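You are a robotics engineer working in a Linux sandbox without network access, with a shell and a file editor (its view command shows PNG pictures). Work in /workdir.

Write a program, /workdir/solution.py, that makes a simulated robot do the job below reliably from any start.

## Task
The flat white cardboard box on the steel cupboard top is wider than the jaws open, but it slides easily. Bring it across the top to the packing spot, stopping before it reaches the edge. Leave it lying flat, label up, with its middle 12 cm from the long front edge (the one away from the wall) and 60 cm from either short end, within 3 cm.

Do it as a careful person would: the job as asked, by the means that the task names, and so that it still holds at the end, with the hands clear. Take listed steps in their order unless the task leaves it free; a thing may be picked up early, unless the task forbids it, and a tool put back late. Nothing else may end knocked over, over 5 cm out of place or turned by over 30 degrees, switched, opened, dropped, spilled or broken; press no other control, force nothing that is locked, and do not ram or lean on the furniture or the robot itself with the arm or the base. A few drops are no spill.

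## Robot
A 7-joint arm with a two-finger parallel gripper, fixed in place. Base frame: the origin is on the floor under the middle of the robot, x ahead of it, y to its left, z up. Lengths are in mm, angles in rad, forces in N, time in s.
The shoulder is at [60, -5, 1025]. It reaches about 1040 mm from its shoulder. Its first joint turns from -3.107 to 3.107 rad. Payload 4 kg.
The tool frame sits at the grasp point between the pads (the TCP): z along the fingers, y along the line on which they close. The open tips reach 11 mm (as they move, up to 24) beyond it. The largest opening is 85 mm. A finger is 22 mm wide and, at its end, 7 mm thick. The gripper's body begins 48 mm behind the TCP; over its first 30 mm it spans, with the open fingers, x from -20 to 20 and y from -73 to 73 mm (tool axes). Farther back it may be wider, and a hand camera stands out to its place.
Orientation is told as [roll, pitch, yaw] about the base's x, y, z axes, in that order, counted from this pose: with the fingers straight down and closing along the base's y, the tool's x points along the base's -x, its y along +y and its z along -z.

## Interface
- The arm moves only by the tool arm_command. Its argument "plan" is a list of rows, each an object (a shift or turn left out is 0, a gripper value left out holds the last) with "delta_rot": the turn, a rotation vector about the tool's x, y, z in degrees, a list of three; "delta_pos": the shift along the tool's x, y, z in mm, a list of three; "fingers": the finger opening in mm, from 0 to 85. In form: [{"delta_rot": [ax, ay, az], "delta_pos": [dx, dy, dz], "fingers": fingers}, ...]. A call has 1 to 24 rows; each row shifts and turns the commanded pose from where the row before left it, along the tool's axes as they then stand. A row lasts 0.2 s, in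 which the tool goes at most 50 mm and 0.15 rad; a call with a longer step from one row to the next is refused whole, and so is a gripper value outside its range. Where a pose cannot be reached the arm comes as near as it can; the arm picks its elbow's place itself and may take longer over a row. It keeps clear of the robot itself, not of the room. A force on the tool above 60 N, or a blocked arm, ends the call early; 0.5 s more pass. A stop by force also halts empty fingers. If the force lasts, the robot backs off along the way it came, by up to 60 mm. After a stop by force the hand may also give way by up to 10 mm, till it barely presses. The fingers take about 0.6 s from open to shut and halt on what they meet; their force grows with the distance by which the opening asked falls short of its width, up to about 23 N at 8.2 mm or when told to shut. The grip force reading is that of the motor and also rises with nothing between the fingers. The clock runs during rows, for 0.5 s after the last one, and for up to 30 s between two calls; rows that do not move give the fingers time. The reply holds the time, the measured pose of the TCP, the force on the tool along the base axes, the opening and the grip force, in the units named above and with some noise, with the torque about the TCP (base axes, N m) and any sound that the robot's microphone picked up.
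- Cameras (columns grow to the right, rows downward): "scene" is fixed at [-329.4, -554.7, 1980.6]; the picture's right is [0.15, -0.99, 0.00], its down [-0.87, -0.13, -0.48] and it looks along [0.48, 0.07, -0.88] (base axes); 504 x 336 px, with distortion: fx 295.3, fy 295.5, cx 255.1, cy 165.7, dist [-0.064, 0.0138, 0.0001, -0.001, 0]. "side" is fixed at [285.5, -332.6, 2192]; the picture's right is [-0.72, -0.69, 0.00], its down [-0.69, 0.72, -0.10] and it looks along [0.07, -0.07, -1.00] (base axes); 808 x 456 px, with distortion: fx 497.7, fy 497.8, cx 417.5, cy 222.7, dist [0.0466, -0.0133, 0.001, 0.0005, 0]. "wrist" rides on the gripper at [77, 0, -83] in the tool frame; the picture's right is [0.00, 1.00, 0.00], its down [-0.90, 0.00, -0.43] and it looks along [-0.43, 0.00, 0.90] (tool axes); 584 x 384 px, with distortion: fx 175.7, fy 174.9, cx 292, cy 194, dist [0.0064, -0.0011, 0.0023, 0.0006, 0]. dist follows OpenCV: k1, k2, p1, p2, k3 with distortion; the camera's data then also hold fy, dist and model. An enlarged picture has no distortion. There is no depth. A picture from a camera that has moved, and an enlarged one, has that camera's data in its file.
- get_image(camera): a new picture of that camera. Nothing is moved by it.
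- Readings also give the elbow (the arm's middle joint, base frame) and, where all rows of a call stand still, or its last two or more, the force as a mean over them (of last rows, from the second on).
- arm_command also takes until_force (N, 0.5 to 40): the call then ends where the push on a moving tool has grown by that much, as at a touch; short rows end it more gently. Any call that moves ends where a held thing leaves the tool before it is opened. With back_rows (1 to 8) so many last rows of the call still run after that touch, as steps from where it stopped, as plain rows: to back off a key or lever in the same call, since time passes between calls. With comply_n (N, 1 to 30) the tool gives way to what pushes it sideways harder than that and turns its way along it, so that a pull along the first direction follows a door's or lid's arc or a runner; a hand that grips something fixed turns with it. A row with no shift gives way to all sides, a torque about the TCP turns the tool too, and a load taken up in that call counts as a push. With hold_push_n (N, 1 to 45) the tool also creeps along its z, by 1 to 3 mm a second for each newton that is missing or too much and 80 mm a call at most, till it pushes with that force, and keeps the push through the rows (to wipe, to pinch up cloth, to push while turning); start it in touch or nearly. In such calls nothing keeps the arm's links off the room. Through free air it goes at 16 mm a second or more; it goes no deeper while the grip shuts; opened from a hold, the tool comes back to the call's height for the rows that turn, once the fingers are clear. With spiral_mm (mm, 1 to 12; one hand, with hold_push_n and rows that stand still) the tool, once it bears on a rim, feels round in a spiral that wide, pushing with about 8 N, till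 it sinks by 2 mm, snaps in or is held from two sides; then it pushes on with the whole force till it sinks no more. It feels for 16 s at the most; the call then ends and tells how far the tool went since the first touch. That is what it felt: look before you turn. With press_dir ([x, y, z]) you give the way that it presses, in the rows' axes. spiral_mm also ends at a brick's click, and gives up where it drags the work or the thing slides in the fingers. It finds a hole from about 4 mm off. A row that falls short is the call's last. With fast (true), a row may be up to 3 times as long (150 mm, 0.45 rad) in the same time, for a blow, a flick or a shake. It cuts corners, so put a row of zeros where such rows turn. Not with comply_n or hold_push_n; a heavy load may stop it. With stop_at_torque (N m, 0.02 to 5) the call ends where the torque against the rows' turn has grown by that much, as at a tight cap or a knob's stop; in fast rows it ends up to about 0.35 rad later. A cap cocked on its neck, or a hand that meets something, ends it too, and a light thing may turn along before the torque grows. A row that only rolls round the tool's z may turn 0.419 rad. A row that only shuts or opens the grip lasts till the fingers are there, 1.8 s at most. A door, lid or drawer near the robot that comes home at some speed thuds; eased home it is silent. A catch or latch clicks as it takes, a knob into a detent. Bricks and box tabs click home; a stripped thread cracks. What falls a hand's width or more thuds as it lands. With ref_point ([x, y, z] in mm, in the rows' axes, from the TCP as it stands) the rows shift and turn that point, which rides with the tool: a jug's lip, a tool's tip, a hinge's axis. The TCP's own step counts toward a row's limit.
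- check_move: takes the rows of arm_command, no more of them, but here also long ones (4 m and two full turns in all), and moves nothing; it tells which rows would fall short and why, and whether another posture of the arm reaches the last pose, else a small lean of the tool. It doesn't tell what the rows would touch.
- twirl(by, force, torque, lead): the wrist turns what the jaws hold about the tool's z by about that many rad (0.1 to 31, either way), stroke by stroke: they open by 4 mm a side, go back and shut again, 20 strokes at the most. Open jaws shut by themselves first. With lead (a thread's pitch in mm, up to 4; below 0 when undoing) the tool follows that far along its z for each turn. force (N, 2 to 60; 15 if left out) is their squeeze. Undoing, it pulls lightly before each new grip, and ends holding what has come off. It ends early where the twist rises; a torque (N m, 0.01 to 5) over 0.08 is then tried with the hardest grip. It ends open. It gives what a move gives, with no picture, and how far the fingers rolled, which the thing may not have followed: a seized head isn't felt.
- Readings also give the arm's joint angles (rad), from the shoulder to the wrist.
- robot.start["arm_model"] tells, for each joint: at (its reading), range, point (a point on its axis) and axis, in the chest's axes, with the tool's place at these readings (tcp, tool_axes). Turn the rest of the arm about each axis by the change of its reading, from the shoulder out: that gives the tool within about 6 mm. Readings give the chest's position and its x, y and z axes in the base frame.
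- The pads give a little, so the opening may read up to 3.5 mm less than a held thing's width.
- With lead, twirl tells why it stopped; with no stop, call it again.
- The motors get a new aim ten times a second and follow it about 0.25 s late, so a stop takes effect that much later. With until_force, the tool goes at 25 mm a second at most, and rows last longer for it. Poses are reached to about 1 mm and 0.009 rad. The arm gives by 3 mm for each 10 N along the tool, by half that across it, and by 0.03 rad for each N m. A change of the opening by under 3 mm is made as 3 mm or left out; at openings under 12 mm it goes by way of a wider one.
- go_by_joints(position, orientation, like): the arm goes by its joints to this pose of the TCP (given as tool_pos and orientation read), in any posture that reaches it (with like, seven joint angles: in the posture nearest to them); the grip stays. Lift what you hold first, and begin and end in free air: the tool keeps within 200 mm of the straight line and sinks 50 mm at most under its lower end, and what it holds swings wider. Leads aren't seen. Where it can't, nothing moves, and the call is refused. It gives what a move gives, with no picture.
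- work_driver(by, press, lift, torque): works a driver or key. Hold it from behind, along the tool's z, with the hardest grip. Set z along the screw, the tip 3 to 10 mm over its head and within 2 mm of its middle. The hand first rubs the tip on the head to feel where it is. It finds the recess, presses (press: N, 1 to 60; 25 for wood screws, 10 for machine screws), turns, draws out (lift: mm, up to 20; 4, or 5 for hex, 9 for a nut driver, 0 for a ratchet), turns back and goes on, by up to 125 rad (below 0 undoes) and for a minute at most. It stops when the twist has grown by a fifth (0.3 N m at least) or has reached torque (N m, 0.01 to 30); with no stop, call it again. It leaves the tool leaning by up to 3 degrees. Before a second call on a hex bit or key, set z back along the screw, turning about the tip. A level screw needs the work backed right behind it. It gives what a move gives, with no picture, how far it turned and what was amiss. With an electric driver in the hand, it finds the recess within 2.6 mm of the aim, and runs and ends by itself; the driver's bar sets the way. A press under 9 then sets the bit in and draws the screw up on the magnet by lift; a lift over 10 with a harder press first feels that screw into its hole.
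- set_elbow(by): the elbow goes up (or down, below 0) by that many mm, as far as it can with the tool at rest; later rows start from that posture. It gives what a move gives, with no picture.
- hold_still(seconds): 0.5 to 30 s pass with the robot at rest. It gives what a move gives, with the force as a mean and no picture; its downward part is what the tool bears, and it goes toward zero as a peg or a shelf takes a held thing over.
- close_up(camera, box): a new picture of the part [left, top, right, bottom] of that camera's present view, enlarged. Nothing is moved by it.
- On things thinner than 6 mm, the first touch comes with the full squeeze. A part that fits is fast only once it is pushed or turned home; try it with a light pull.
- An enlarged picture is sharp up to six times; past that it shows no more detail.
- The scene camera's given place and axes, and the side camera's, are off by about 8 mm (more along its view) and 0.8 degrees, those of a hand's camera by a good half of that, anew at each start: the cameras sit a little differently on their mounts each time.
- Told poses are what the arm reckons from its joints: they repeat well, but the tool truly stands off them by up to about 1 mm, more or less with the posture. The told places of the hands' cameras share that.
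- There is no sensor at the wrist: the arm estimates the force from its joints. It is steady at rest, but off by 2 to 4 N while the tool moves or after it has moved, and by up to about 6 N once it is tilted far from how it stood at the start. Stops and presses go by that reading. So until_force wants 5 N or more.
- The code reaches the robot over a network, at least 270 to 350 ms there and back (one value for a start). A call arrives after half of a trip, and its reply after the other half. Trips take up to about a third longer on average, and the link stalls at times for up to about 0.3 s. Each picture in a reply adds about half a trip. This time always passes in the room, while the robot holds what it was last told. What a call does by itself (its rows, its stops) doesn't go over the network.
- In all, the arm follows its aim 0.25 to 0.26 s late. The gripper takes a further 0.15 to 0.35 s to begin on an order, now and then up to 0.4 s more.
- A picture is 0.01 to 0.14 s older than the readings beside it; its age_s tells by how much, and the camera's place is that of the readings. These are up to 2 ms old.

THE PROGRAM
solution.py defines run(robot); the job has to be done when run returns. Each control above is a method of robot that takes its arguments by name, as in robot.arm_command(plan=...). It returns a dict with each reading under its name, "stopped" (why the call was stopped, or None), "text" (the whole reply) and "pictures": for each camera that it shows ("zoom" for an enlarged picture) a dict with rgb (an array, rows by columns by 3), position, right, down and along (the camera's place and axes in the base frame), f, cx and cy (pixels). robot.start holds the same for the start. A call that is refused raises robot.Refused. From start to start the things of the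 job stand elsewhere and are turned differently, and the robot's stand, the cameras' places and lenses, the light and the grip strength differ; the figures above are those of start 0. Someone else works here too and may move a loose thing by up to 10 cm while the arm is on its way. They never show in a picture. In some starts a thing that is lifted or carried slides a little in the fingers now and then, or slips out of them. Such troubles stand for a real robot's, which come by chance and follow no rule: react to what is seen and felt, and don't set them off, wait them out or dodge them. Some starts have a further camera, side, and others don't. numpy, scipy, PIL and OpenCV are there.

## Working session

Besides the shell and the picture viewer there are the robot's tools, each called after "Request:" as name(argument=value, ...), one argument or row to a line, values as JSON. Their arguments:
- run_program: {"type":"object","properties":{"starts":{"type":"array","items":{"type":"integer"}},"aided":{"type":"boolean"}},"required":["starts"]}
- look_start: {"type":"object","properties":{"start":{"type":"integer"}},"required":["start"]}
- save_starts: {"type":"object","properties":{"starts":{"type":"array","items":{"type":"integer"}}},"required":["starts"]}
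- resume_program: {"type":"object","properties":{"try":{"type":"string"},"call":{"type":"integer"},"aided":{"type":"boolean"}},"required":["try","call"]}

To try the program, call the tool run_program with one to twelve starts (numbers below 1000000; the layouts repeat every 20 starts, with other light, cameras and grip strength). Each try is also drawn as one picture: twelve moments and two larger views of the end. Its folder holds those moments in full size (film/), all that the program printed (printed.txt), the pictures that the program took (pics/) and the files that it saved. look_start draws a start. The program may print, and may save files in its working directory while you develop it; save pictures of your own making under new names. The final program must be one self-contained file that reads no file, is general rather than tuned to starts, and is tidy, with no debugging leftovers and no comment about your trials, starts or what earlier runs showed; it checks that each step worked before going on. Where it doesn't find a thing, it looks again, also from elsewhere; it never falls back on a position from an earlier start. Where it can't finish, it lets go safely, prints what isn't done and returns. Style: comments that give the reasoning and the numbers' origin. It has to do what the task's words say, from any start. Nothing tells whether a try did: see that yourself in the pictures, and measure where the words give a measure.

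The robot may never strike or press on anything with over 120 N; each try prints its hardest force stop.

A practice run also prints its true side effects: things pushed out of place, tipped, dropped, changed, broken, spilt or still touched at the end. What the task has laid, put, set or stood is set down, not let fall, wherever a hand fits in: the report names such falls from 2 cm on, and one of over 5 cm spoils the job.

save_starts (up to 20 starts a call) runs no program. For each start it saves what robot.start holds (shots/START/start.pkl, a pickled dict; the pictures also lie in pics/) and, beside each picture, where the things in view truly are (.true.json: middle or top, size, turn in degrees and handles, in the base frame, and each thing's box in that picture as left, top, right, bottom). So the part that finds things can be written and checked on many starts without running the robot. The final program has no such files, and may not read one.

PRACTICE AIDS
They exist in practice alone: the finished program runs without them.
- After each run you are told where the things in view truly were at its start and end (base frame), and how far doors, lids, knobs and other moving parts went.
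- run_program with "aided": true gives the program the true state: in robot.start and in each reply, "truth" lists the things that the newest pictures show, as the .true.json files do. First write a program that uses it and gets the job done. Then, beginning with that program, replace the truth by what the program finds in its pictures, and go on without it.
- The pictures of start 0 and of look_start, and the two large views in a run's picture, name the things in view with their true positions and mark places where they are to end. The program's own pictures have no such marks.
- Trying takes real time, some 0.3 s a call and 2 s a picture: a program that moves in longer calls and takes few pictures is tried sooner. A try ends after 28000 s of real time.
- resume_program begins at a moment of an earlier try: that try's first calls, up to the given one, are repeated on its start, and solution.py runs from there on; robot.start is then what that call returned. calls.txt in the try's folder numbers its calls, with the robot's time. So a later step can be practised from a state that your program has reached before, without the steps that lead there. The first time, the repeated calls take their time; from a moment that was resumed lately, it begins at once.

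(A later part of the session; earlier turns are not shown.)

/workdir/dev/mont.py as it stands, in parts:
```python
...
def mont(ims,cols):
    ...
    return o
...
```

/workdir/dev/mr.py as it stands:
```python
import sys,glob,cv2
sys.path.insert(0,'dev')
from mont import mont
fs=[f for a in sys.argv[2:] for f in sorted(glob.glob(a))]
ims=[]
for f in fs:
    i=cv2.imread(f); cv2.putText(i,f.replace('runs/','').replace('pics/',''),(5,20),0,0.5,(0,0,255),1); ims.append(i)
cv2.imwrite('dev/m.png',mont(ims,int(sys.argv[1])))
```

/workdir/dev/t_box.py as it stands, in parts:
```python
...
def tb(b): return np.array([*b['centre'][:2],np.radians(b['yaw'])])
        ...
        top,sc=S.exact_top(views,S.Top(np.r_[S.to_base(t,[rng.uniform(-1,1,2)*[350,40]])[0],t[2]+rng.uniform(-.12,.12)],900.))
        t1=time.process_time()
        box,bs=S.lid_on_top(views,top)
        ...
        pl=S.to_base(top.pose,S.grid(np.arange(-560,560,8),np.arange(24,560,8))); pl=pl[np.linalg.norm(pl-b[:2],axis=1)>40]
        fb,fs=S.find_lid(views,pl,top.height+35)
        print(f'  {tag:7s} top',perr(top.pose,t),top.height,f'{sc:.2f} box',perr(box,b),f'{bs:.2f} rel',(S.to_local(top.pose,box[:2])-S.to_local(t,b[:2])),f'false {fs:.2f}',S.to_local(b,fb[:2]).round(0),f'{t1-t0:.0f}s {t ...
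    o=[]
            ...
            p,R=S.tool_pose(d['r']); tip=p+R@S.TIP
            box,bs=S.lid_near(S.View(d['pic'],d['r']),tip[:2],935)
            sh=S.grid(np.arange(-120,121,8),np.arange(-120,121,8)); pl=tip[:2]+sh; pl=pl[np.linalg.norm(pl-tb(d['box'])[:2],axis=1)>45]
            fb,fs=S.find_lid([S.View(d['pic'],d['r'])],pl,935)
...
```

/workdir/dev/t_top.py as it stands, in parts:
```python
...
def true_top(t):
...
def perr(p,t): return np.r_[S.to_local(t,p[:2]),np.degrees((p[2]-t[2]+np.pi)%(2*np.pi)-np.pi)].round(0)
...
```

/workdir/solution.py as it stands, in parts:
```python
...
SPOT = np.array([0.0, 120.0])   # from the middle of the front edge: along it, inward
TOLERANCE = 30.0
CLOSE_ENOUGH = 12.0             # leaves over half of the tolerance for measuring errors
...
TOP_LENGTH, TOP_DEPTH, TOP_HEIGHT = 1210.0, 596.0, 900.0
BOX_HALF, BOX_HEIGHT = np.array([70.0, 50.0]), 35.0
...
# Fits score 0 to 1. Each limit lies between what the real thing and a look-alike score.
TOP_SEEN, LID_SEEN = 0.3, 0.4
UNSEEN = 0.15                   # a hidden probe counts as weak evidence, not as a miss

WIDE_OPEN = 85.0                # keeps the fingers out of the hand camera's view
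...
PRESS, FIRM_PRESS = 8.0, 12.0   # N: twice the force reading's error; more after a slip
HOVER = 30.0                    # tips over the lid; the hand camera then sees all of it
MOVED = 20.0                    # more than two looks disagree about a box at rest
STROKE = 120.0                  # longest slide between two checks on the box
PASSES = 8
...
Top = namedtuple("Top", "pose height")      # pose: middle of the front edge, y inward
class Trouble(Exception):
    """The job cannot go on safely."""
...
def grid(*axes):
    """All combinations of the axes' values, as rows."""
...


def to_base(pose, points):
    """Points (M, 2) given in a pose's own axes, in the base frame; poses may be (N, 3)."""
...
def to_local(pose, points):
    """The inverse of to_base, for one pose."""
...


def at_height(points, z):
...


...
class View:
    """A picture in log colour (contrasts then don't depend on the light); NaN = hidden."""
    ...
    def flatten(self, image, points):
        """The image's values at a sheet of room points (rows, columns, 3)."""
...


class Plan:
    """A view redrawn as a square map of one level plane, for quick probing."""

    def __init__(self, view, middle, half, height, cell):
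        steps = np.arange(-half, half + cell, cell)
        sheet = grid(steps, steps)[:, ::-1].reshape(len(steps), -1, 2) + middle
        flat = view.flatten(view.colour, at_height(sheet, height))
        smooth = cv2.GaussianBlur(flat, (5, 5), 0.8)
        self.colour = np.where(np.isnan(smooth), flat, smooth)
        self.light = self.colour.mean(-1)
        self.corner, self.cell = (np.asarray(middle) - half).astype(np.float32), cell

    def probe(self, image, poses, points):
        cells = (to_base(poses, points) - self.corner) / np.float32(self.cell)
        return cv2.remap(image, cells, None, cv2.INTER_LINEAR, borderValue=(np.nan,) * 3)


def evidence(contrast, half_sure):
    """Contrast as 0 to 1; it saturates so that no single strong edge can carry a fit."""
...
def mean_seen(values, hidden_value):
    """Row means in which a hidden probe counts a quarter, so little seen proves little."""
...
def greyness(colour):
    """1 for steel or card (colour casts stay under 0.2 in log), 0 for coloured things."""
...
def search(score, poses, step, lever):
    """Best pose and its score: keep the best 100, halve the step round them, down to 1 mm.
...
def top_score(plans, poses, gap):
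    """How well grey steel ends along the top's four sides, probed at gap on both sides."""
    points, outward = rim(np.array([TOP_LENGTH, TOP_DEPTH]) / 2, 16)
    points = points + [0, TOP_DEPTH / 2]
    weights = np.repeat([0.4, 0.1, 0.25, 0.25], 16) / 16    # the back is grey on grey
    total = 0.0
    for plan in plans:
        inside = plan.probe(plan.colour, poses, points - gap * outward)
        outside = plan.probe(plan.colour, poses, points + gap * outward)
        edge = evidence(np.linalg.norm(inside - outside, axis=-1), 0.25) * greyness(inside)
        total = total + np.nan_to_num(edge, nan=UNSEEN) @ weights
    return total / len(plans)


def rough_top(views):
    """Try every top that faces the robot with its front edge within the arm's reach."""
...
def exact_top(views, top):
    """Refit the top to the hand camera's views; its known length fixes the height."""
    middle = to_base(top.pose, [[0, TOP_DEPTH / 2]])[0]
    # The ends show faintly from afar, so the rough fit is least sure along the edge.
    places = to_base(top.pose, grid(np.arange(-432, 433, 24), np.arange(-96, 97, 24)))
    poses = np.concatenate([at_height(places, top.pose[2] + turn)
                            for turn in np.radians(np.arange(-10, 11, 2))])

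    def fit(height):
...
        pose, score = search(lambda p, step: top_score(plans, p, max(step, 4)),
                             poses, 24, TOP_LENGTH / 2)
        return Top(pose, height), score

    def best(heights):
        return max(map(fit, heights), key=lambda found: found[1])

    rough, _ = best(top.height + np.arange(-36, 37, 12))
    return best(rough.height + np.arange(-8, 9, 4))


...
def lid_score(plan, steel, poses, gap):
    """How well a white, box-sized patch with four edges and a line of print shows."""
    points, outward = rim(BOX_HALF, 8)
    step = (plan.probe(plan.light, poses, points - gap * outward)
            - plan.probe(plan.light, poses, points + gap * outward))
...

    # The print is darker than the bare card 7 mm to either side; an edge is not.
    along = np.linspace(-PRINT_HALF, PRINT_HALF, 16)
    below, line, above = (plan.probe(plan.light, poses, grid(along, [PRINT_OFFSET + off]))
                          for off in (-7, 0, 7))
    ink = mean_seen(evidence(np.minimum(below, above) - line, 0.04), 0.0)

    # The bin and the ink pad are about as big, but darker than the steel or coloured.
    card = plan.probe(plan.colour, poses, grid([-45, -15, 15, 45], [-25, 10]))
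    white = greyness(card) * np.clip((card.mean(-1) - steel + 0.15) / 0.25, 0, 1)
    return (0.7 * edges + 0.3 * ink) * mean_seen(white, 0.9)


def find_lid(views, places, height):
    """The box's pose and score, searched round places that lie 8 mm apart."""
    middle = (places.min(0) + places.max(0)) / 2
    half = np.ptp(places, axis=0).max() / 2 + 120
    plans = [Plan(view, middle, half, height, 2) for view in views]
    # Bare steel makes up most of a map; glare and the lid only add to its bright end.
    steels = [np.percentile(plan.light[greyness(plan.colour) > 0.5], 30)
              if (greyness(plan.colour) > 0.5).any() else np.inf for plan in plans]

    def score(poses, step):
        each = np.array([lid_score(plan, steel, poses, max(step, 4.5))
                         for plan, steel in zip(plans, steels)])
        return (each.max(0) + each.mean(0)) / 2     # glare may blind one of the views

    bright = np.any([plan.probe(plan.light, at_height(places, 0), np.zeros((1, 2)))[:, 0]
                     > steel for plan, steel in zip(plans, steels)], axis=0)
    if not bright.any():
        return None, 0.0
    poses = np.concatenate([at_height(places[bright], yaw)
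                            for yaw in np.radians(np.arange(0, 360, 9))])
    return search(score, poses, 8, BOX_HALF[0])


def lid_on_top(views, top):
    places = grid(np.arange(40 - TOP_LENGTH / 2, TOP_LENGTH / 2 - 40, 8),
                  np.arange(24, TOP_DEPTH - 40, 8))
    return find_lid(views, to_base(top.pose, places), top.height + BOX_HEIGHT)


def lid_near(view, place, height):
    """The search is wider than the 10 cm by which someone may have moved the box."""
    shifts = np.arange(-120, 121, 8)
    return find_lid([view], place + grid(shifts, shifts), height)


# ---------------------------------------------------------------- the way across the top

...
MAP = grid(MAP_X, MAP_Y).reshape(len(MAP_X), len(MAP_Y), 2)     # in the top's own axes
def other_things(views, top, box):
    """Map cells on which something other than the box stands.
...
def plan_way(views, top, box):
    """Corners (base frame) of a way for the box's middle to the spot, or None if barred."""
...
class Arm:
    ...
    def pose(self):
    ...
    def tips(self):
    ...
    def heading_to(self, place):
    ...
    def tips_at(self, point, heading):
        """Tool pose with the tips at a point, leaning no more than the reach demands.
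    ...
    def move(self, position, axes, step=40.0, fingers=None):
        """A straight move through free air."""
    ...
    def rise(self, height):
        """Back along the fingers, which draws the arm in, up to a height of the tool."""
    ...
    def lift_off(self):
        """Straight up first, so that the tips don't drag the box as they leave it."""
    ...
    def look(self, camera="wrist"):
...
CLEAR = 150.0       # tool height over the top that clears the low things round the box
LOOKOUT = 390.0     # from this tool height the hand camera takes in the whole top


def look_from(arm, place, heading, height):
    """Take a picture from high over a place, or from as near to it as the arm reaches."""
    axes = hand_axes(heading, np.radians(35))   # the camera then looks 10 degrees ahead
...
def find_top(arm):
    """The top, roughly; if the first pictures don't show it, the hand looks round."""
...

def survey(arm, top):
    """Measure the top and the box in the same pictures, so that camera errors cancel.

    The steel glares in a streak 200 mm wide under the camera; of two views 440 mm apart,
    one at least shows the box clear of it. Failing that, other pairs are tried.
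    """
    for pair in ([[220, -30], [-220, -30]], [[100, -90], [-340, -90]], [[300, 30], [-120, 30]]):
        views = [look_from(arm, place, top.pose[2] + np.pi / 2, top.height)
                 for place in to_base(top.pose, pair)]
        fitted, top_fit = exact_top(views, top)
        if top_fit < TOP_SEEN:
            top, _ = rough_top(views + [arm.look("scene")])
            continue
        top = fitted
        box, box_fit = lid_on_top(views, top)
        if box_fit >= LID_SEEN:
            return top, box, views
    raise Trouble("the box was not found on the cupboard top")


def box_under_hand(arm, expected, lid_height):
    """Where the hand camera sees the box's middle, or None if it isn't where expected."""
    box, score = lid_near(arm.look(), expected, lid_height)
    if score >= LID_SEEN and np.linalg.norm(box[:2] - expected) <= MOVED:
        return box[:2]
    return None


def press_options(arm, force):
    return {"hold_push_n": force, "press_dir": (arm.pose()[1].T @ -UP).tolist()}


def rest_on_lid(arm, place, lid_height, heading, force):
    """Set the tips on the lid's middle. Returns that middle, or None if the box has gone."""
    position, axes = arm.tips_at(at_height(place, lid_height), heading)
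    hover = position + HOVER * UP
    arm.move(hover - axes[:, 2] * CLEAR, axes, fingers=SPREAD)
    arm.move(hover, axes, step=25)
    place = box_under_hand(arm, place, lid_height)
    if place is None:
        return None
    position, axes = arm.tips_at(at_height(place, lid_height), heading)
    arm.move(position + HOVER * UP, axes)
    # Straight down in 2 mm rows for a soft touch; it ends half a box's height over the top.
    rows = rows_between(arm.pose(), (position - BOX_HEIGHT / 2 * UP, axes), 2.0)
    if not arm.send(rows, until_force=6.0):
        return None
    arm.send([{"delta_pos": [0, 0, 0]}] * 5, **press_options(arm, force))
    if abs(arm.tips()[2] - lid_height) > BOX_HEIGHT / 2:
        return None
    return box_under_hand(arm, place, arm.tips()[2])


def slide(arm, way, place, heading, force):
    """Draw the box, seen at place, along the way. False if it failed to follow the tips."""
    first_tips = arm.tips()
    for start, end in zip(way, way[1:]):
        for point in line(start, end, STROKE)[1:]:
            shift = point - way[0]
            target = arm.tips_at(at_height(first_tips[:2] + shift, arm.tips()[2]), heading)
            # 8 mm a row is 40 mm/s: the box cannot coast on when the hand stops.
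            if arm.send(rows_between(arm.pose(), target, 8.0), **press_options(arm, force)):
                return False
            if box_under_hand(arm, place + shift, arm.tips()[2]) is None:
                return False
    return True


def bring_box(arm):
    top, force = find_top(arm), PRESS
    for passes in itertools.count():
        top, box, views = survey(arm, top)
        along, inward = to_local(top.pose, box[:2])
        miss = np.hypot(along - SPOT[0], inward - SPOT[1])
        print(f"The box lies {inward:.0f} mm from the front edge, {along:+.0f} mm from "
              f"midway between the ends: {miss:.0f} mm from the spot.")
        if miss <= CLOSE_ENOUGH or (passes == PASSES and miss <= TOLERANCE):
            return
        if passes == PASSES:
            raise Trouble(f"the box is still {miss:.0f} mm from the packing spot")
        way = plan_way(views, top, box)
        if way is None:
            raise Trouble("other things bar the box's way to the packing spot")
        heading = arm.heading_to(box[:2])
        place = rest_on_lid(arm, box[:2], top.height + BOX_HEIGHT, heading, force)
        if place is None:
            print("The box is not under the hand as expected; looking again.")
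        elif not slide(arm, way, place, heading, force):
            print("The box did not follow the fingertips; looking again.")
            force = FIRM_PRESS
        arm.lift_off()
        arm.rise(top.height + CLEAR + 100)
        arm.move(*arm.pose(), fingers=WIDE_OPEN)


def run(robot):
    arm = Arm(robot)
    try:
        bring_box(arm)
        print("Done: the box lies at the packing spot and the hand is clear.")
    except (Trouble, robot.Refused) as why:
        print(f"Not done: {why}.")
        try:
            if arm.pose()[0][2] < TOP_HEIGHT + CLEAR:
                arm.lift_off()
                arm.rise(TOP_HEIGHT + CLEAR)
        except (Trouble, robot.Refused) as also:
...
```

```bash
cd /workdir; python3 - <<'E'
s=open('solution.py').read()
def rep(a,b):
    global s
    assert s.count(a)==1,a
    s=s.replace(a,b)
rep('''    """A view redrawn as a square map of one level plane, for quick probing."""

    def __init__(self, view, middle, half, height, cell):
        steps = np.arange(-half, half + cell, cell)
        sheet = grid(steps, steps)[:, ::-1].reshape(len(steps), -1, 2) + middle
        flat = view.flatten(view.colour, at_height(sheet, height))
''','''    """A view redrawn as a round map of one level plane, for quick probing."""

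    def __init__(self, view, middle, radius, height, cell):
        steps = np.arange(-radius, radius + cell, cell)
        sheet = grid(steps, steps)[:, ::-1].reshape(len(steps), -1, 2)
        flat = view.flatten(view.colour, at_height(sheet + middle, height))
        flat[np.linalg.norm(sheet, axis=-1) > radius] = np.nan
''')
rep("(np.asarray(middle) - half)","(np.asarray(middle) - radius)")
rep("    middle = to_base(top.pose, [[0, TOP_DEPTH / 2]])[0]\n","")
rep('''        plans = [Plan(view, middle, 1100, height, 3.5) for view in views]
''','''        # Farther than 680 from the camera, things on the top lean over the edge behind them.
        plans = [Plan(view, view.camera["position"][:2], 680, height, 3) for view in views]
''')
rep("evidence(np.linalg.norm(inside - outside, axis=-1), 0.25)","evidence(np.linalg.norm(inside - outside, axis=-1), 0.2)")
rep('''def find_lid(views, places, height):
    """The box's pose and score, searched round places that lie 8 mm apart."""
    middle = (places.min(0) + places.max(0)) / 2
    half = np.ptp(places, axis=0).max() / 2 + 120
    plans = [Plan(view, middle, half, height, 2) for view in views]
''','''def find_lid(views, places, yaws, height):
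    """The box's pose and score, searched round places 8 mm and yaws 9 degrees apart."""
    middle = places.mean(0)
    radius = np.linalg.norm(places - middle, axis=1).max() + 100
    plans = [Plan(view, middle, radius, height, 2) for view in views]
''')
rep('''    poses = np.concatenate([at_height(places[bright], yaw)
                            for yaw in np.radians(np.arange(0, 360, 9))])
''','''    poses = np.concatenate([at_height(places[bright], yaw) for yaw in yaws])
''')
rep('''    return find_lid(views, to_base(top.pose, places), top.height + BOX_HEIGHT)
''','''    yaws = np.radians(np.arange(0, 360, 9))
    return find_lid(views, to_base(top.pose, places), yaws, top.height + BOX_HEIGHT)
''')
rep('''def lid_near(view, place, height):''','''def lid_near(view, box, height):''')
rep('''    return find_lid([view], place + grid(shifts, shifts), height)
''','''    yaws = box[2] + np.radians([-9, 0, 9])
    return find_lid([view], box[:2] + grid(shifts, shifts), yaws, height)
''')
rep('''    edges = mean_seen(evidence(step, 0.08), 0.0)
''','''    # Against glare the card is the darker side; such an edge counts for less.
    edges = mean_seen(evidence(np.maximum(step, -0.4 * step), 0.08), 0.0)
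''')
rep('''    # The bin and the ink pad are about as big, but darker than the steel or coloured.
''','''    # Other things are about as big, but coloured, or darker than even shaded card.
''')
rep("(card.mean(-1) - steel + 0.15) / 0.25","(card.mean(-1) - steel + 0.25) / 0.25")
rep("""                     > steel for plan, steel in zip(plans, steels)], axis=0)""","""                     > steel - 0.25 for plan, steel in zip(plans, steels)], axis=0)""")
# pass whole poses to the close look
rep('''    """Where the hand camera sees the box's middle, or None if it isn't where expected."""
    box, score = lid_near(arm.look(), expected, lid_height)
    if score >= LID_SEEN and np.linalg.norm(box[:2] - expected) <= MOVED:
        return box[:2]
''','''    """The box's pose as the hand camera sees it, or None if it isn't where expected."""
    box, score = lid_near(arm.look(), expected, lid_height)
    if score >= LID_HALF_SEEN and np.linalg.norm(box[:2] - expected[:2]) <= MOVED:
        return box
''')
rep("TOP_SEEN, LID_SEEN = 0.3, 0.4\n","TOP_SEEN, LID_SEEN = 0.3, 0.55\nLID_HALF_SEEN = 0.4             # from close by, where the fingers hide half of the lid\n")
rep('''def rest_on_lid(arm, place, lid_height, heading, force):
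    """Set the tips on the lid's middle. Returns that middle, or None if the box has gone."""
    position, axes = arm.tips_at(at_height(place, lid_height), heading)''','''def rest_on_lid(arm, box, lid_height, heading, force):
    """Set the tips on the lid's middle. Returns the box's pose, or None if it has gone."""
    position, axes = arm.tips_at(at_height(box[:2], lid_height), heading)''')
rep('''    place = box_under_hand(arm, place, lid_height)
    if place is None:
        return None
    position, axes = arm.tips_at(at_height(place, lid_height), heading)''','''    box = box_under_hand(arm, box, lid_height)
    if box is None:
        return None
    position, axes = arm.tips_at(at_height(box[:2], lid_height), heading)''')
rep("    return box_under_hand(arm, place, arm.tips()[2])\n","    return box_under_hand(arm, box, arm.tips()[2])\n")
rep('''def slide(arm, way, place, heading, force):
    """Draw the box, seen at place, along the way. False if it failed to follow the tips."""''','''def slide(arm, way, box, heading, force):
    """Draw the box along the way, stroke by stroke. False if it failed to follow the tips."""''')
rep("box_under_hand(arm, place + shift, arm.tips()[2])","box_under_hand(arm, box + [*shift, 0], arm.tips()[2])")
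rep('''        place = rest_on_lid(arm, box[:2], top.height + BOX_HEIGHT, heading, force)
        if place is None:''','''        box = rest_on_lid(arm, box, top.height + BOX_HEIGHT, heading, force)
        if box is None:''')
rep("slide(arm, way, place, heading, force):\n            print","slide(arm, way, box, heading, force):\n            print")
rep('''        top = fitted
        box, box_fit''','''        well_placed = np.linalg.norm(fitted.pose[:2] - top.pose[:2]) < 100
        top = fitted
        if not well_placed:     # an end may have been too far off to be seen well
            continue
        box, box_fit''')
open('solution.py','w').write(s)
s=open('dev/t_box.py').read()
rep("        t1=time.process_time()","        first=perr(top.pose,t),round(sc,2); top,sc=S.exact_top(views,top); t1=time.process_time()")
rep("f'{t1-t0:.0f}s {t2-t1:.0f}s'","first,f'{t2-t1:.0f}s'")
rep("S.find_lid(views,pl,top.height+35)","S.find_lid(views,pl,np.radians(np.arange(0,360,9)),top.height+35)")
rep("tip[:2],935)\n","np.r_[tip[:2],tb(d['box'])[2]],935)\n")
rep("pl,935)","pl,tb(d['box'])[2]+np.radians([-9,0,9]),935)")
open('dev/t_box.py','w').write(s)
E
export OMP_NUM_THREADS=1 OPENBLAS_NUM_THREADS=1; F=(runs/003_*/data.pkl); (python3 dev/t_box.py ${F[@]:0:5} > dev/a.txt 2>&1 & python3 dev/t_box.py ${F[@]:5} > dev/b.txt 2>&1; wait); cat dev/a.txt dev/b.txt
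```

```text
runs/003_start1/data.pkl
  survey  top [-0.  2.  0.] 900.0 0.44 box [1. 3. 1.] 0.77 rel [2.5 0.4] false 0.47 [-37.  20.] (array([-0.,  2.,  0.]), 0.44) 7s
  final   top [1. 1. 0.] 896.0 0.43 box [-7.  1.  0.] 0.77 rel [-7.1 -0.5] false 0.41 [-402.  192.] (array([1., 1., 0.]), 0.43) 10s
   low [-12.   1.  -0.] 0.70/0.38 | low [-1.  0. -0.] 0.67/0.36 | touch [-1.  2.  1.] 0.64/0.39 | dragged [-2.  1. -1.] 0.65/0.31
runs/003_start11/data.pkl
  survey  top [-1.  8.  1.] 900.0 0.44 box [-9.  5.  1.] 0.78 rel [-5.6 -0.1] false 0.48 [-38.   5.] (array([-1.,  8.,  1.]), 0.44) 7s
  final   top [1. 7. 1.] 900.0 0.43 box [-0.  6.  1.] 0.78 rel [ 0.2 -1.2] false 0.43 [-392.  196.] (array([1., 7., 1.]), 0.43) 8s
   low [-17.   8.   2.] 0.43/0.41 | low [-1.  5.  1.] 0.69/0.38 | touch [-1.  5. -0.] 0.64/0.51 | dragged [-1.  6.  2.] 0.63/0.35
runs/003_start12/data.pkl
  survey  top [6. 5. 0.] 900.0 0.43 box [5. 5. 0.] 0.74 rel [-0.7 -0.1] false 0.47 [ 8. 51.] (array([6., 5., 0.]), 0.43) 10s
  final   top [7. 5. 0.] 900.0 0.43 box [ 5.  2. -0.] 0.73 rel [-0.7 -2.6] false 0.39 [-393.    4.] (array([7., 5., 0.]), 0.43) 9s
   low [5. 0. 2.] 0.67/0.42 | low [8. 2. 2.] 0.62/0.46 | touch [8. 2. 0.] 0.60/0.46 | dragged [7. 1. 0.] 0.61/0.33
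runs/003_start14/data.pkl
  survey  top [-3.  3. -0.] 892.0 0.43 box [-10.   4.   0.] 0.68 rel [-7.1 -0.2] false 0.41 [-36.   4.] (array([-3.,  3., -0.]), 0.43) 9s
  final   top [-4.  2. -0.] 896.0 0.42 box [-3.  2.  0.] 0.79 rel [-0.  -0.5] false 0.40 [36.  1.] (array([-4.,  2., -0.]), 0.42) 10s
   low [-3. -1. -0.] 0.65/0.32 | touch [-4. -2. -2.] 0.65/0.35 | dragged [-3. -1. -0.] 0.66/0.32
runs/003_start18/data.pkl
  survey  top [-5. 10.  0.] 900.0 0.44 box [-7.  8.  0.] 0.77 rel [-2.  -1.7] false 0.43 [-312.  216.] (array([-4., 10.,  0.]), 0.44) 10s
  final   top [-4. 11.  1.] 900.0 0.43 box [-6.  7.  0.] 0.81 rel [-0.8 -4. ] false 0.41 [-404.  209.] (array([-4., 11.,  1.]), 0.43) 7s
   low [3. 1. 2.] 0.66/0.31 | touch [2. 2. 1.] 0.68/0.34 | dragged [1. 2. 1.] 0.68/0.34
runs/003_start19/data.pkl
  survey  top [-5. -1. -0.] 896.0 0.43 box [-4.  0.  0.] 0.73 rel [0.  1.1] false 0.45 [-8. 78.] (array([-5., -0., -0.]), 0.43) 7s
  final   top [-4. -1. -0.] 896.0 0.41 box [-4. -3.  0.] 0.76 rel [-0.5 -1.9] false 0.44 [-34.  -2.] (array([-4., -1., -0.]), 0.41) 9s
   low [-3. -5. -2.] 0.68/0.46 | touch [-2. -5. -2.] 0.62/0.45 | dragged [-1. -5. -0.] 0.67/0.33
runs/003_start3/data.pkl
  survey  top [-7. 15. -0.] 896.0 0.46 box [-11.  13.   0.] 0.77 rel [-4.6 -2.5] false 0.48 [-30.  13.] (array([-7., 15., -0.]), 0.46) 9s
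  final   top [-6. 13. -0.] 896.0 0.46 box [-7. 12. -0.] 0.79 rel [-1.5 -1.9] false 0.46 [-37.  12.] (array([-6., 13., -0.]), 0.46) 9s
   low [-4.  8. -1.] 0.66/0.35 | touch [-3.  8. -0.] 0.69/0.36 | dragged [-3.  9. -0.] 0.70/0.37
runs/003_start30/data.pkl
  survey  top [-5.  5.  0.] 900.0 0.43 box [-22.  14.   0.] 0.75 rel [-14.2  10.2] false 0.53 [-32.  15.] (array([-6.,  5.,  0.]), 0.43) 8s
  final   top [-5.  6.  0.] 900.0 0.43 box [-10.   4.   1.] 0.76 rel [-4.3 -1.4] false 0.42 [-39.   4.] (array([-5.,  6.,  0.]), 0.43) 8s
   low [-3. -1. -2.] 0.66/0.44 | touch [-2. -1. -1.] 0.71/0.47 | dragged [-2. -2. -0.] 0.69/0.32
runs/003_start5/data.pkl
  survey  top [4. 2. 1.] 884.0 0.43 box [-3. -3.  0.] 0.71 rel [-6.1 -2. ] false 0.39 [-178.  225.] (array([4., 1., 1.]), 0.43) 10s
  final   top [5. 2. 1.] 884.0 0.43 box [4. 1. 1.] 0.76 rel [-0.3 -1.3] false 0.39 [35.  3.] (array([5., 2., 1.]), 0.43) 9s
   low [ 5. -3. -1.] 0.63/0.30 | touch [ 4. -4.  2.] 0.51/0.30 | dragged [ 3. -1. -0.] 0.56/0.28
runs/003_start7/data.pkl
  survey  top [ 1.  6. -0.] 896.0 0.42 box [ 3.  7. -1.] 0.71 rel [0.1 0.6] false 0.42 [11. 88.] (array([ 1.,  6., -0.]), 0.42) 9s
  final   top [ 2.  6. -0.] 896.0 0.42 box [0. 5. 0.] 0.72 rel [-2.2 -1.2] false 0.38 [-390.  201.] (array([ 2.,  6., -0.]), 0.42) 11s
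   low [ 3. -0.  1.] 0.65/0.45 | touch [ 1.  1. -2.] 0.60/0.45 | dragged [ 0.  1. -1.] 0.65/0.30
```

```bash
cd /workdir; python3 - <<'E'
s=open('solution.py').read()
def rep(a,b):
    global s
    assert s.count(a)==1,a
    s=s.replace(a,b)
a=s.index('def find_lid('); b=s.index('# ---------------------------------------------------------------- the way across')
s=s[:a]+'''def find_lid(view, places, yaws, height):
    """The box's pose and score, searched round places 8 mm and yaws 9 degrees apart."""
    middle = places.mean(0)
    plan = Plan(view, middle, np.linalg.norm(places - middle, axis=1).max() + 100, height, 2)
    grey = plan.light[greyness(plan.colour) > 0.5]
    if not grey.size:
        return None, 0.0
    steel = np.percentile(grey, 30)     # glare and the lid only add to the bright end
    poses = np.concatenate([at_height(places, yaw) for yaw in yaws])
    poses = poses[~(plan.probe(plan.light, poses[:1] * 0, places)[0] < steel - 0.25)[
        np.arange(len(poses)) % len(places)]]
    return search(lambda p, step: lid_score(plan, steel, p, max(step, 4.5)),
                  poses, 8, BOX_HALF[0])


def lid_on_top(views, top):
    """The box's pose, from the views that show it clearly; None if none does."""
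    places = to_base(top.pose, grid(np.arange(40 - TOP_LENGTH / 2, TOP_LENGTH / 2 - 40, 8),
                                    np.arange(24, TOP_DEPTH - 24, 8)))
    yaws = np.radians(np.arange(0, 360, 9))
    fits = [(view, *find_lid(view, places, yaws, top.height + BOX_HEIGHT)) for view in views]
    _, best, best_score = max(fits, key=lambda fit: fit[2])
    if best_score < LID_SEEN:
        return None
    agreeing = [(view, pose) for view, pose, score in fits
                if score >= LID_SEEN and np.linalg.norm(pose[:2] - best[:2]) <= MOVED]
    # A tilted camera's error on the top grows with the square of the distance.
    weights = [np.linalg.norm(view.camera["position"] - [*pose[:2], top.height]) ** -4
               for view, pose in agreeing]
    return np.append(np.average([pose[:2] for _, pose in agreeing], 0, weights), best[2])


def lid_near(view, box, height):
    """The search is wider than the 10 cm by which someone may have moved the box."""
    shifts = np.arange(-120, 121, 8)
    yaws = box[2] + np.radians([-9, 0, 9])
    return find_lid(view, box[:2] + grid(shifts, shifts), yaws, height)


'''+s[b:]
rep('''    poses = np.concatenate([at_height(places, yaw) for yaw in yaws])
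    poses = poses[~(plan.probe(plan.light, poses[:1] * 0, places)[0] < steel - 0.25)[
        np.arange(len(poses)) % len(places)]]
''','''    poses = np.concatenate([at_height(places, yaw) for yaw in yaws])
''')
rep('''MOVED = 20.0                    # more than two looks disagree about a box at rest
''','''MOVED = 30.0                    # more than two far views disagree about a box at rest
SLIPPED = 18.0                  # more than close views do; the tips are still on the lid
''')
a=s.index('def survey('); b=s.index('def press_options')
s=s[:a]+'''def survey(arm, top, setbacks):
    """Measure the top and the box in the same pictures, so that camera errors cancel.

    If a pair of views doesn't do, or an earlier pass had a setback, another pair is used.
    """
    for attempt in range(len(VIEW_PAIRS) + 1):
        pair = VIEW_PAIRS[(setbacks + attempt) % len(VIEW_PAIRS)]
        views = [look_from(arm, place, top.pose[2] + np.pi / 2, top.height)
                 for place in to_base(top.pose, pair)]
        fitted, score = exact_top(views, top)
        if score < TOP_SEEN:
            top, _ = rough_top(views + [arm.look("scene")])
            continue
        # Views taken far from where they were meant to be may not show both ends well.
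        well_placed = np.linalg.norm(fitted.pose[:2] - top.pose[:2]) < 100
        top = fitted
        box = lid_on_top(views, top) if well_placed else None
        if box is not None:
            return top, box, views
    raise Trouble("the box was not found on the cupboard top")


def box_under_hand(arm, expected, lid_height, within):
    """The box's pose as the hand camera sees it, or None if it isn't where expected."""
    box, score = lid_near(arm.look(), expected, lid_height)
    if score >= LID_HALF_SEEN and np.linalg.norm(box[:2] - expected[:2]) <= within:
        return box
    return None


'''+s[b:]
rep('''LOOKOUT = 390.0     # from this tool height the hand camera takes in the whole top
''','''LOOKOUT = 390.0     # from this tool height the hand camera takes in the whole top
# Places to look from, in the top's axes. The steel glares in a streak 200 mm wide under
# the camera; of two views over 400 mm apart, one at least shows the box clear of it.
VIEW_PAIRS = ([[220, -30], [-220, -30]], [[150, -60], [-300, -60]], [[280, 0], [-150, 0]])
''')
rep("box_under_hand(arm, box, lid_height)","box_under_hand(arm, box, lid_height, MOVED)")
rep("box_under_hand(arm, box, arm.tips()[2])","box_under_hand(arm, box, arm.tips()[2], SLIPPED)")
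rep("box + [*shift, 0], arm.tips()[2])","box + [*shift, 0], arm.tips()[2], SLIPPED)")
a=s.index('def bring_box('); b=s.index('def run(')
s=s[:a]+'''def bring_box(arm):
    top, force, setbacks = find_top(arm), PRESS, 0
    for passes in itertools.count():
        top, box, views = survey(arm, top, setbacks)
        along, inward = to_local(top.pose, box[:2])
        miss = np.hypot(along - SPOT[0], inward - SPOT[1])
        print(f"The box lies {inward:.0f} mm from the front edge, {along:+.0f} mm from "
              f"midway between the ends: {miss:.0f} mm from the spot.")
        if miss <= CLOSE_ENOUGH or (passes == PASSES and miss <= TOLERANCE):
            return
        if passes == PASSES:
            raise Trouble(f"the box is still {miss:.0f} mm from the packing spot")
        way = plan_way(views, top, box)
        if way is None:
            print("Other things seem to bar the box's way; looking again.")
            setbacks += 1
            continue
        # Turning the hand a little after a setback changes what glare and fingers hide.
        heading = arm.heading_to(box[:2]) + (0.0, 0.2, -0.2)[setbacks % 3]
        box = rest_on_lid(arm, box, top.height + BOX_HEIGHT, heading, force)
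        if box is None:
            print("The box is not under the hand as expected; looking again.")
            setbacks += 1
        elif not slide(arm, way, box, heading, force):
            print("The box did not follow the fingertips; looking again.")
            setbacks, force = setbacks + 1, FIRM_PRESS
        arm.lift_off()
        arm.rise(top.height + CLEAR + 100)
        arm.move(*arm.pose(), fingers=WIDE_OPEN)


'''+s[b:]
open('solution.py','w').write(s)
E
cat > dev/t_way.py <<'E'
import sys,pickle,glob,time,numpy as np,cv2
sys.path.insert(0,'.'); sys.path.insert(0,'dev')
import solution as S
from t_top import true_top,perr
from mont import mont
np.set_printoptions(precision=1,suppress=True,linewidth=200)
def draw(views,top,box):
    things=S.other_things(views,top,box); way=S.plan_way(views,top,box)
    sheet=S.at_height(S.to_base(top.pose,S.MAP.reshape(-1,2)),top.height).reshape(S.MAP.shape[:2]+(3,))
    im=np.nan_to_num(np.exp(np.nanmean([v.flatten(v.colour,sheet) for v in views],0))-10).clip(0,255)[:,:,::-1].astype(np.uint8)
    im=cv2.resize(np.ascontiguousarray(im.transpose(1,0,2)),None,fx=2,fy=2); m=cv2.resize(things.T.astype(np.uint8),None,fx=2,fy=2,interpolation=0)
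    cv2.drawContours(im,cv2.findContours(m,cv2.RETR_LIST,cv2.CHAIN_APPROX_NONE)[0],-1,(0,0,255),1)
    px=lambda P:((S.to_local(top.pose,P)-S.MAP[0,0])/2).round().astype(np.int32)
    for p in ([box[:2]] if way is None else way):
        cv2.polylines(im,[px(S.to_base([*p,box[2]],np.array([[-1,-1],[1,-1],[1,1],[-1,1]])*S.BOX_HALF))],True,(0,160,0))
    if way is not None: cv2.polylines(im,[px(way)],False,(255,0,255),2)
    return im[::-1],way
if __name__=='__main__':
  ims=[]
  for f in sys.argv[2:]:
    D=pickle.load(open(f,'rb')); t=true_top(D[0]['top'])
    for tag in('survey','final'):
        ds=[d for d in D if d['tag'].startswith(tag) and d['cam']=='wrist']
        views=[S.View(d['pic'],d['r']) for d in ds]
        top,sc=S.exact_top(views,S.Top(t,900.)); t0=time.process_time()
        box=S.lid_on_top(views,top); t1=time.process_time(); b=ds[-1]['box']; b=np.array([*b['centre'][:2],np.radians(b['yaw'])])
        o=''
        if tag=='survey': im,way=draw(views,top,box); ims.append(im); o=None if way is None else S.to_local(top.pose,way).round(0).tolist()
        print(f[9:16],tag,'abs',perr(box,b),'rel',S.to_local(top.pose,box[:2])-S.to_local(t,b[:2]),f'{t1-t0:.0f}s',o,flush=True)
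  cv2.imwrite(sys.argv[1],mont(ims,1))
E
export OMP_NUM_THREADS=1 OPENBLAS_NUM_THREADS=1; F=(runs/003_*/data.pkl); (python3 dev/t_way.py dev/w1.png ${F[@]:0:5} > dev/a.txt 2>&1 & python3 dev/t_way.py dev/w2.png ${F[@]:5} > dev/b.txt 2>&1; wait); cat dev/a.txt dev/b.txt | grep -v -i -E "warn|nanmean"; python3 -c "
import cv2,numpy as np; cv2.imwrite('dev/m.png',np.hstack([cv2.imread('dev/w1.png'),cv2.imread('dev/w2.png')]))"
```

```text
start1/ survey abs [-1.  2.  1.] rel [ 0.  -0.6] 7s [[2.0, 280.0], [0.0, 120.0]]
start1/ final abs [-1.  1.  0.] rel [-1.6 -0.3] 11s 
start11 survey abs [-6.  7.  1.] rel [-2.6  1.7] 11s [[-249.0, 260.0], [0.0, 120.0]]
start11 final abs [-2.  5.  1.] rel [-1.7 -1.4] 7s 
start12 survey abs [6. 5. 0.] rel [0.3 0.4] 7s [[-58.0, 292.0], [-0.0, 120.0]]
start12 final abs [ 6.  3. -0.] rel [-0.2 -1.9] 12s 
start14 survey abs [-11.   4.   0.] rel [-7.9  0.5] 11s [[-157.0, 88.0], [-0.0, 120.0]]
start14 final abs [-3.  1.  0.] rel [ 0.2 -1.2] 9s 
start18 survey abs [-4.  8.  0.] rel [ 1.1 -1.9] 9s [[-96.0, 109.0], [-0.0, 120.0]]
start18 final abs [-5.  8.  0.] rel [ 0.2 -3.9] 9s 
start19 survey abs [-3. -0. -1.] rel [0.7 0.5] 8s [[-27.0, 247.0], [0.0, 120.0]]
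start19 final abs [-4. -3.  0.] rel [-0.4 -2.5] 11s 
start3/ survey abs [-5. 12.  0.] rel [ 1.  -3.2] 9s [[-86.0, 192.0], [-0.0, 120.0]]
start3/ final abs [-6. 11. -0.] rel [-0.9 -2.2] 7s 
start30 survey abs [-11.  13.   0.] rel [-2.9  9.8] 8s [[-275.0, 460.0], [-169.0, 288.0], [0.0, 120.0]]
start30 final abs [-5.  4. -0.] rel [ 0.8 -0.6] 8s 
start5/ survey abs [-3. -4.  1.] rel [-7.  -3.5] 11s [[-228.0, 83.0], [-0.0, 120.0]]
start5/ final abs [3. 1. 1.] rel [-0.9 -0.8] 10s 
start7/ survey abs [ 3.  7. -1.] rel [ 0.1 -0.3] 10s [[-79.0, 257.0], [-0.0, 120.0]]
start7/ final abs [1. 5. 0.] rel [-1.3 -1.8] 7s 
```

View /workdir/dev/m.png

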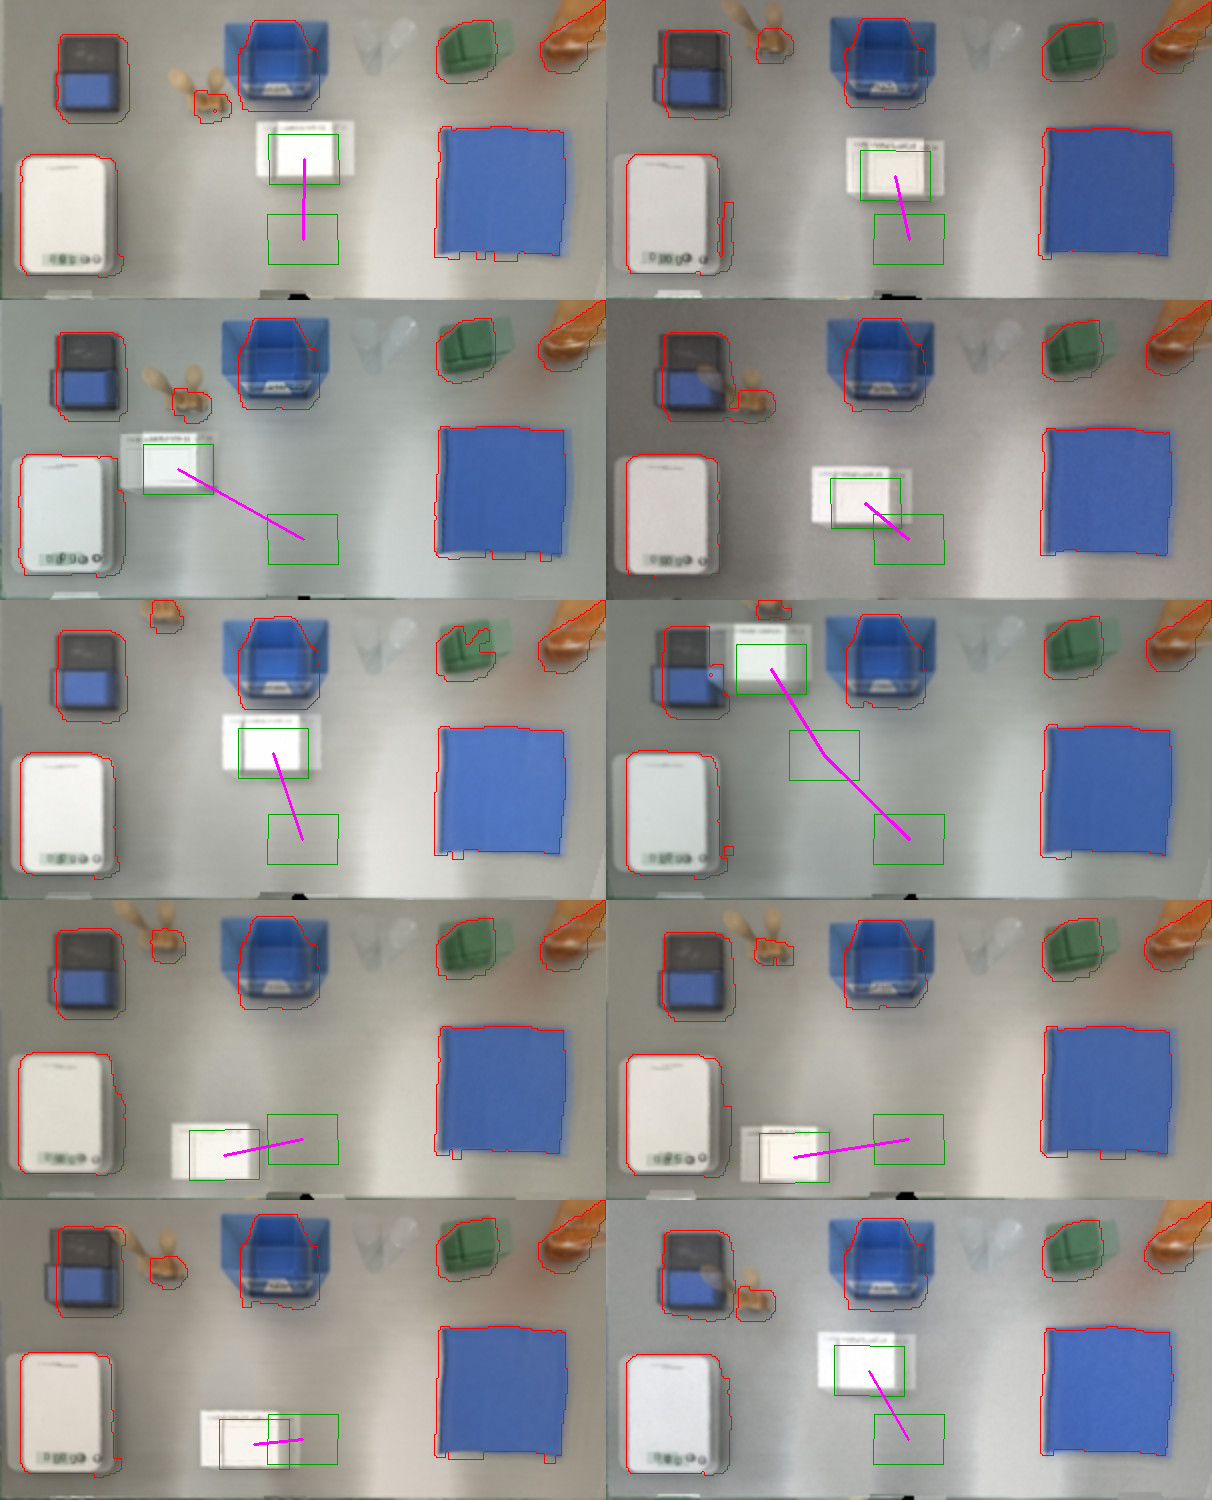

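Request:
run_program(
  starts=[0,10,36,5,11,12],
)

```text
start 0: the program ran to its end; ended at 181 s after 47 calls; force stops 0; side effects: none; picture: runs/005_start0/film.png
truly, at the start (base frame, mm): sample box middle [403.0, -430.0, 917.0], turned -135.0 degrees; supply cupboard top top [444.0, -656.0, 900.0], turned -135.0 degrees; sample scale tare button middle [575.0, -214.0, 919.0], slid to -0.0 (shut 0.0, open 2.0); sample scale middle [675.0, -236.0, 909.0], turned -135.0 degrees
truly, at the end (base frame, mm): sample box middle [322.0, -533.0, 917.0], turned -137.0 degrees; supply cupboard top top [444.0, -656.0, 900.0], turned -135.0 degrees; sample scale tare button middle [575.0, -214.0, 919.0], slid to -0.0 (shut 0.0, open 2.0)
truly, parts that move: sample scale tare button slides from 0 (shut) to 2 (open) mm: -0 at the start, -0 to -0 on the way, -0 at the end; left supply cupboard sliding door slides from 0 (shut) to 440 (open) mm: 0 at the start, 0 to 0 on the way, 0 at the end
The box lies 115 mm from the front edge, -180 mm from midway between the ends: 180 mm from the spot.
The box is not under the hand as expected; looking again.
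The box lies 125 mm from the front edge, -144 mm from midway between the ends: 145 mm from the spot.
Other things seem to bar the box's way; looking again.
The box lies 116 mm from the front edge, -136 mm from midway between the ends: 136 mm from the spot.
The box is not under the hand as expected; looking again.
The box lies 106 mm from the front edge, -131 mm from midway between the ends: 132 mm from the spot.
The box lies 122 mm from the front edge, +0 mm from midway between the ends: 2 mm from the spot.
Done: the box lies at the packing spot and the hand is clear.

start 10: the program ran to its end; ended at 91 s after 29 calls; force stops 0; side effects: none; picture: runs/005_start10/film.png
truly, at the start (base frame, mm): sample box middle [744.0, -500.0, 917.0], turned -135.0 degrees; supply cupboard top top [444.0, -585.0, 900.0], turned -135.0 degrees
truly, at the end (base frame, mm): sample box middle [317.0, -455.0, 917.0], turned -133.0 degrees; supply cupboard top top [444.0, -585.0, 900.0], turned -135.0 degrees; sample scale tare button middle [575.0, -143.0, 919.0], slid to -0.0 (shut 0.0, open 2.0)
truly, parts that move: sample scale tare button slides from 0 (shut) to 2 (open) mm: -0 at the start, -0 to -0 on the way, -0 at the end
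The box lies 457 mm from the front edge, -274 mm from midway between the ends: 435 mm from the spot.
The box lies 112 mm from the front edge, -2 mm from midway between the ends: 8 mm from the spot.
Done: the box lies at the packing spot and the hand is clear.

start 36: the program ran to its end; ended at 120 s after 34 calls; force stops 0; side effects: none; picture: runs/005_start36/film.png
truly, at the start (base frame, mm): sample box middle [421.0, -467.0, 917.0], turned -135.0 degrees; supply cupboard top top [409.0, -691.0, 900.0], turned -135.0 degrees
truly, at the end (base frame, mm): sample box middle [287.0, -567.0, 917.0], turned -138.0 degrees; supply cupboard top top [409.0, -691.0, 900.0], turned -135.0 degrees; blue sample bin middle [548.0, -759.0, 927.0], turned -135.0 degrees; small clear cup middle [427.0, -908.0, 930.0], turned -45.0 degrees; sample scale tare button middle [540.0, -249.0, 919.0], slid to -0.0 (shut 0.0, open 2.0); microfibre cloth middle [74.0, -910.0, 903.0], its own corners [[76.0, -731.0, 903.0], [-100.0, -901.0, 903.0], [70.0, -1080.0, 903.0], [246.0, -911.0, 903.0]], 100% lying open
truly, parts that move: sample scale tare button slides from 0 (shut) to 2 (open) mm: -0 at the start, -0 to -0 on the way, -0 at the end
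The box lies 147 mm from the front edge, -167 mm from midway between the ends: 170 mm from the spot.
The box did not follow the fingertips; looking again.
The box lies 131 mm from the front edge, -65 mm from midway between the ends: 66 mm from the spot.
Not done: a move was stopped (stopped in row 2: the held thing left the tool; the commanded pose is now the measured one).

start 5: the program ran to its end; ended at 66 s after 19 calls; force stops 0; side effects: none; picture: runs/005_start5/film.png
truly, at the start (base frame, mm): sample box middle [487.0, -315.0, 917.0], turned -135.0 degrees; supply cupboard top top [480.0, -621.0, 900.0], turned -135.0 degrees
truly, at the end (base frame, mm): sample box middle [361.0, -492.0, 917.0], turned -138.0 degrees; supply cupboard top top [480.0, -621.0, 900.0], turned -135.0 degrees; blue sample bin middle [618.0, -688.0, 927.0], turned -135.0 degrees; small clear cup middle [498.0, -837.0, 930.0], turned -45.0 degrees; microfibre cloth middle [145.0, -840.0, 903.0], its own corners [[146.0, -661.0, 903.0], [-29.0, -830.0, 903.0], [141.0, -1009.0, 903.0], [316.0, -840.0, 903.0]], 100% lying open; sample scale tare button middle [610.0, -179.0, 919.0], slid to -0.0 (shut 0.0, open 2.0)
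truly, parts that move: sample scale tare button slides from 0 (shut) to 2 (open) mm: -0 at the start, -0 to -0 on the way, -0 at the end; left supply cupboard sliding door slides from 0 (shut) to 440 (open) mm: 0 at the start, 0 to 0 on the way, 0 at the end
The box lies 85 mm from the front edge, -222 mm from midway between the ends: 225 mm from the spot.
Not done: a move was stopped (stopped in row 2: the held thing left the tool; the commanded pose is now the measured one).

start 11: the program ran to its end; ended at 87 s after 25 calls; force stops 0; side effects: none; picture: runs/005_start11/film.png
truly, at the start (base frame, mm): sample box middle [590.0, -383.0, 917.0], turned -135.0 degrees; supply cupboard top top [444.0, -585.0, 900.0], turned -135.0 degrees; sample scale tare button middle [575.0, -143.0, 919.0], slid to -0.0 (shut 0.0, open 2.0); sample scale middle [675.0, -165.0, 909.0], turned -135.0 degrees
truly, at the end (base frame, mm): sample box middle [321.0, -461.0, 917.0], turned -137.0 degrees; supply cupboard top top [444.0, -585.0, 900.0], turned -135.0 degrees; sample scale tare button middle [575.0, -143.0, 919.0], slid to -0.0 (shut 0.0, open 2.0)
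truly, parts that move: sample scale tare button slides from 0 (shut) to 2 (open) mm: -0 at the start, -0 to -0 on the way, -0 at the end
The box lies 260 mm from the front edge, -249 mm from midway between the ends: 286 mm from the spot.
The box lies 121 mm from the front edge, -1 mm from midway between the ends: 1 mm from the spot.
Done: the box lies at the packing spot and the hand is clear.

start 12: the program ran to its end; ended at 83 s after 23 calls; force stops 0; side effects: none; picture: runs/005_start12/film.png
truly, at the start (base frame, mm): sample box middle [481.0, -610.0, 917.0], turned -135.0 degrees; supply cupboard top top [444.0, -656.0, 900.0], turned -135.0 degrees; sample scale tare button middle [575.0, -214.0, 919.0], slid to -0.0 (shut 0.0, open 2.0); sample scale middle [675.0, -236.0, 909.0], turned -135.0 degrees
truly, at the end (base frame, mm): sample box middle [320.0, -529.0, 917.0], turned -135.0 degrees; supply cupboard top top [444.0, -656.0, 900.0], turned -135.0 degrees; sample scale tare button middle [575.0, -214.0, 919.0], slid to -0.0 (shut 0.0, open 2.0)
truly, parts that move: sample scale tare button slides from 0 (shut) to 2 (open) mm: -0 at the start, -0 to -0 on the way, -0 at the end
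The box lies 293 mm from the front edge, -59 mm from midway between the ends: 182 mm from the spot.
The box lies 118 mm from the front edge, -3 mm from midway between the ends: 3 mm from the spot.
Done: the box lies at the packing spot and the hand is clear.
```

```bash
cd /workdir; cat runs/005_start36/calls.txt | tr '\n' ';' | cut -c1-1200; echo; cat runs/005_start5/calls.txt | tr '\n' ';'; echo; ls runs/005_start0/pics | grep png | tr '\n' ' '; python3 dev/mr.py 3 'runs/005_start0/pics/0[0-4][0-9]_wrist.png'; python3 -c "
import cv2; i=cv2.imread('dev/m.png'); cv2.imwrite('dev/m.png',i[:384*3])"
```

```text
1 9.7 s arm_command;2 17.6 s go_by_joints;3 18.0 s get_image;4 21.6 s go_by_joints;5 21.9 s get_image;6 46.9 s arm_command;7 48.9 s arm_command;8 49.3 s get_image;9 50.6 s arm_command;10 54.5 s arm_command;11 56.3 s arm_command;12 56.7 s get_image;13 60.0 s arm_command;14 60.4 s get_image;15 62.3 s arm_command;16 64.2 s arm_command;17 66.6 s arm_command;18 69.0 s arm_command;19 72.0 s go_by_joints;20 72.4 s get_image;21 77.2 s go_by_joints;22 77.5 s get_image;23 101.3 s arm_command;24 104.4 s arm_command;25 104.8 s get_image;26 106.1 s arm_command;27 110.0 s arm_command;28 111.9 s arm_command;29 112.2 s get_image;30 115.2 s arm_command;31 115.5 s get_image;32 116.9 s arm_command;33 118.9 s arm_command;34 120.2 s arm_command;

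1 10.1 s arm_command;2 18.4 s go_by_joints;3 18.8 s get_image;4 23.3 s go_by_joints;5 23.6 s get_image;6 43.4 s arm_command;7 45.4 s arm_command;8 45.8 s get_image;9 47.1 s arm_command;10 50.0 s arm_command;11 51.9 s arm_command;12 52.2 s get_image;13 56.4 s arm_command;14 56.8 s get_image;15 61.0 s arm_command;16 61.3 s get_image;17 62.7 s arm_command;18 64.5 s arm_command;19 65.9 s arm_command;
000_scene.png 000_side.png 000_wrist.png 005_wrist.png 007_wrist.png 011_wrist.png 018_wrist.png 020_wrist.png 024_wrist.png 026_wrist.png 030_wrist.png 036_wrist.png 039_wrist.png 043_wrist.png 048_wrist.png 050_wrist.png 052_wrist.png 058_wrist.png 061_wrist.png 
```

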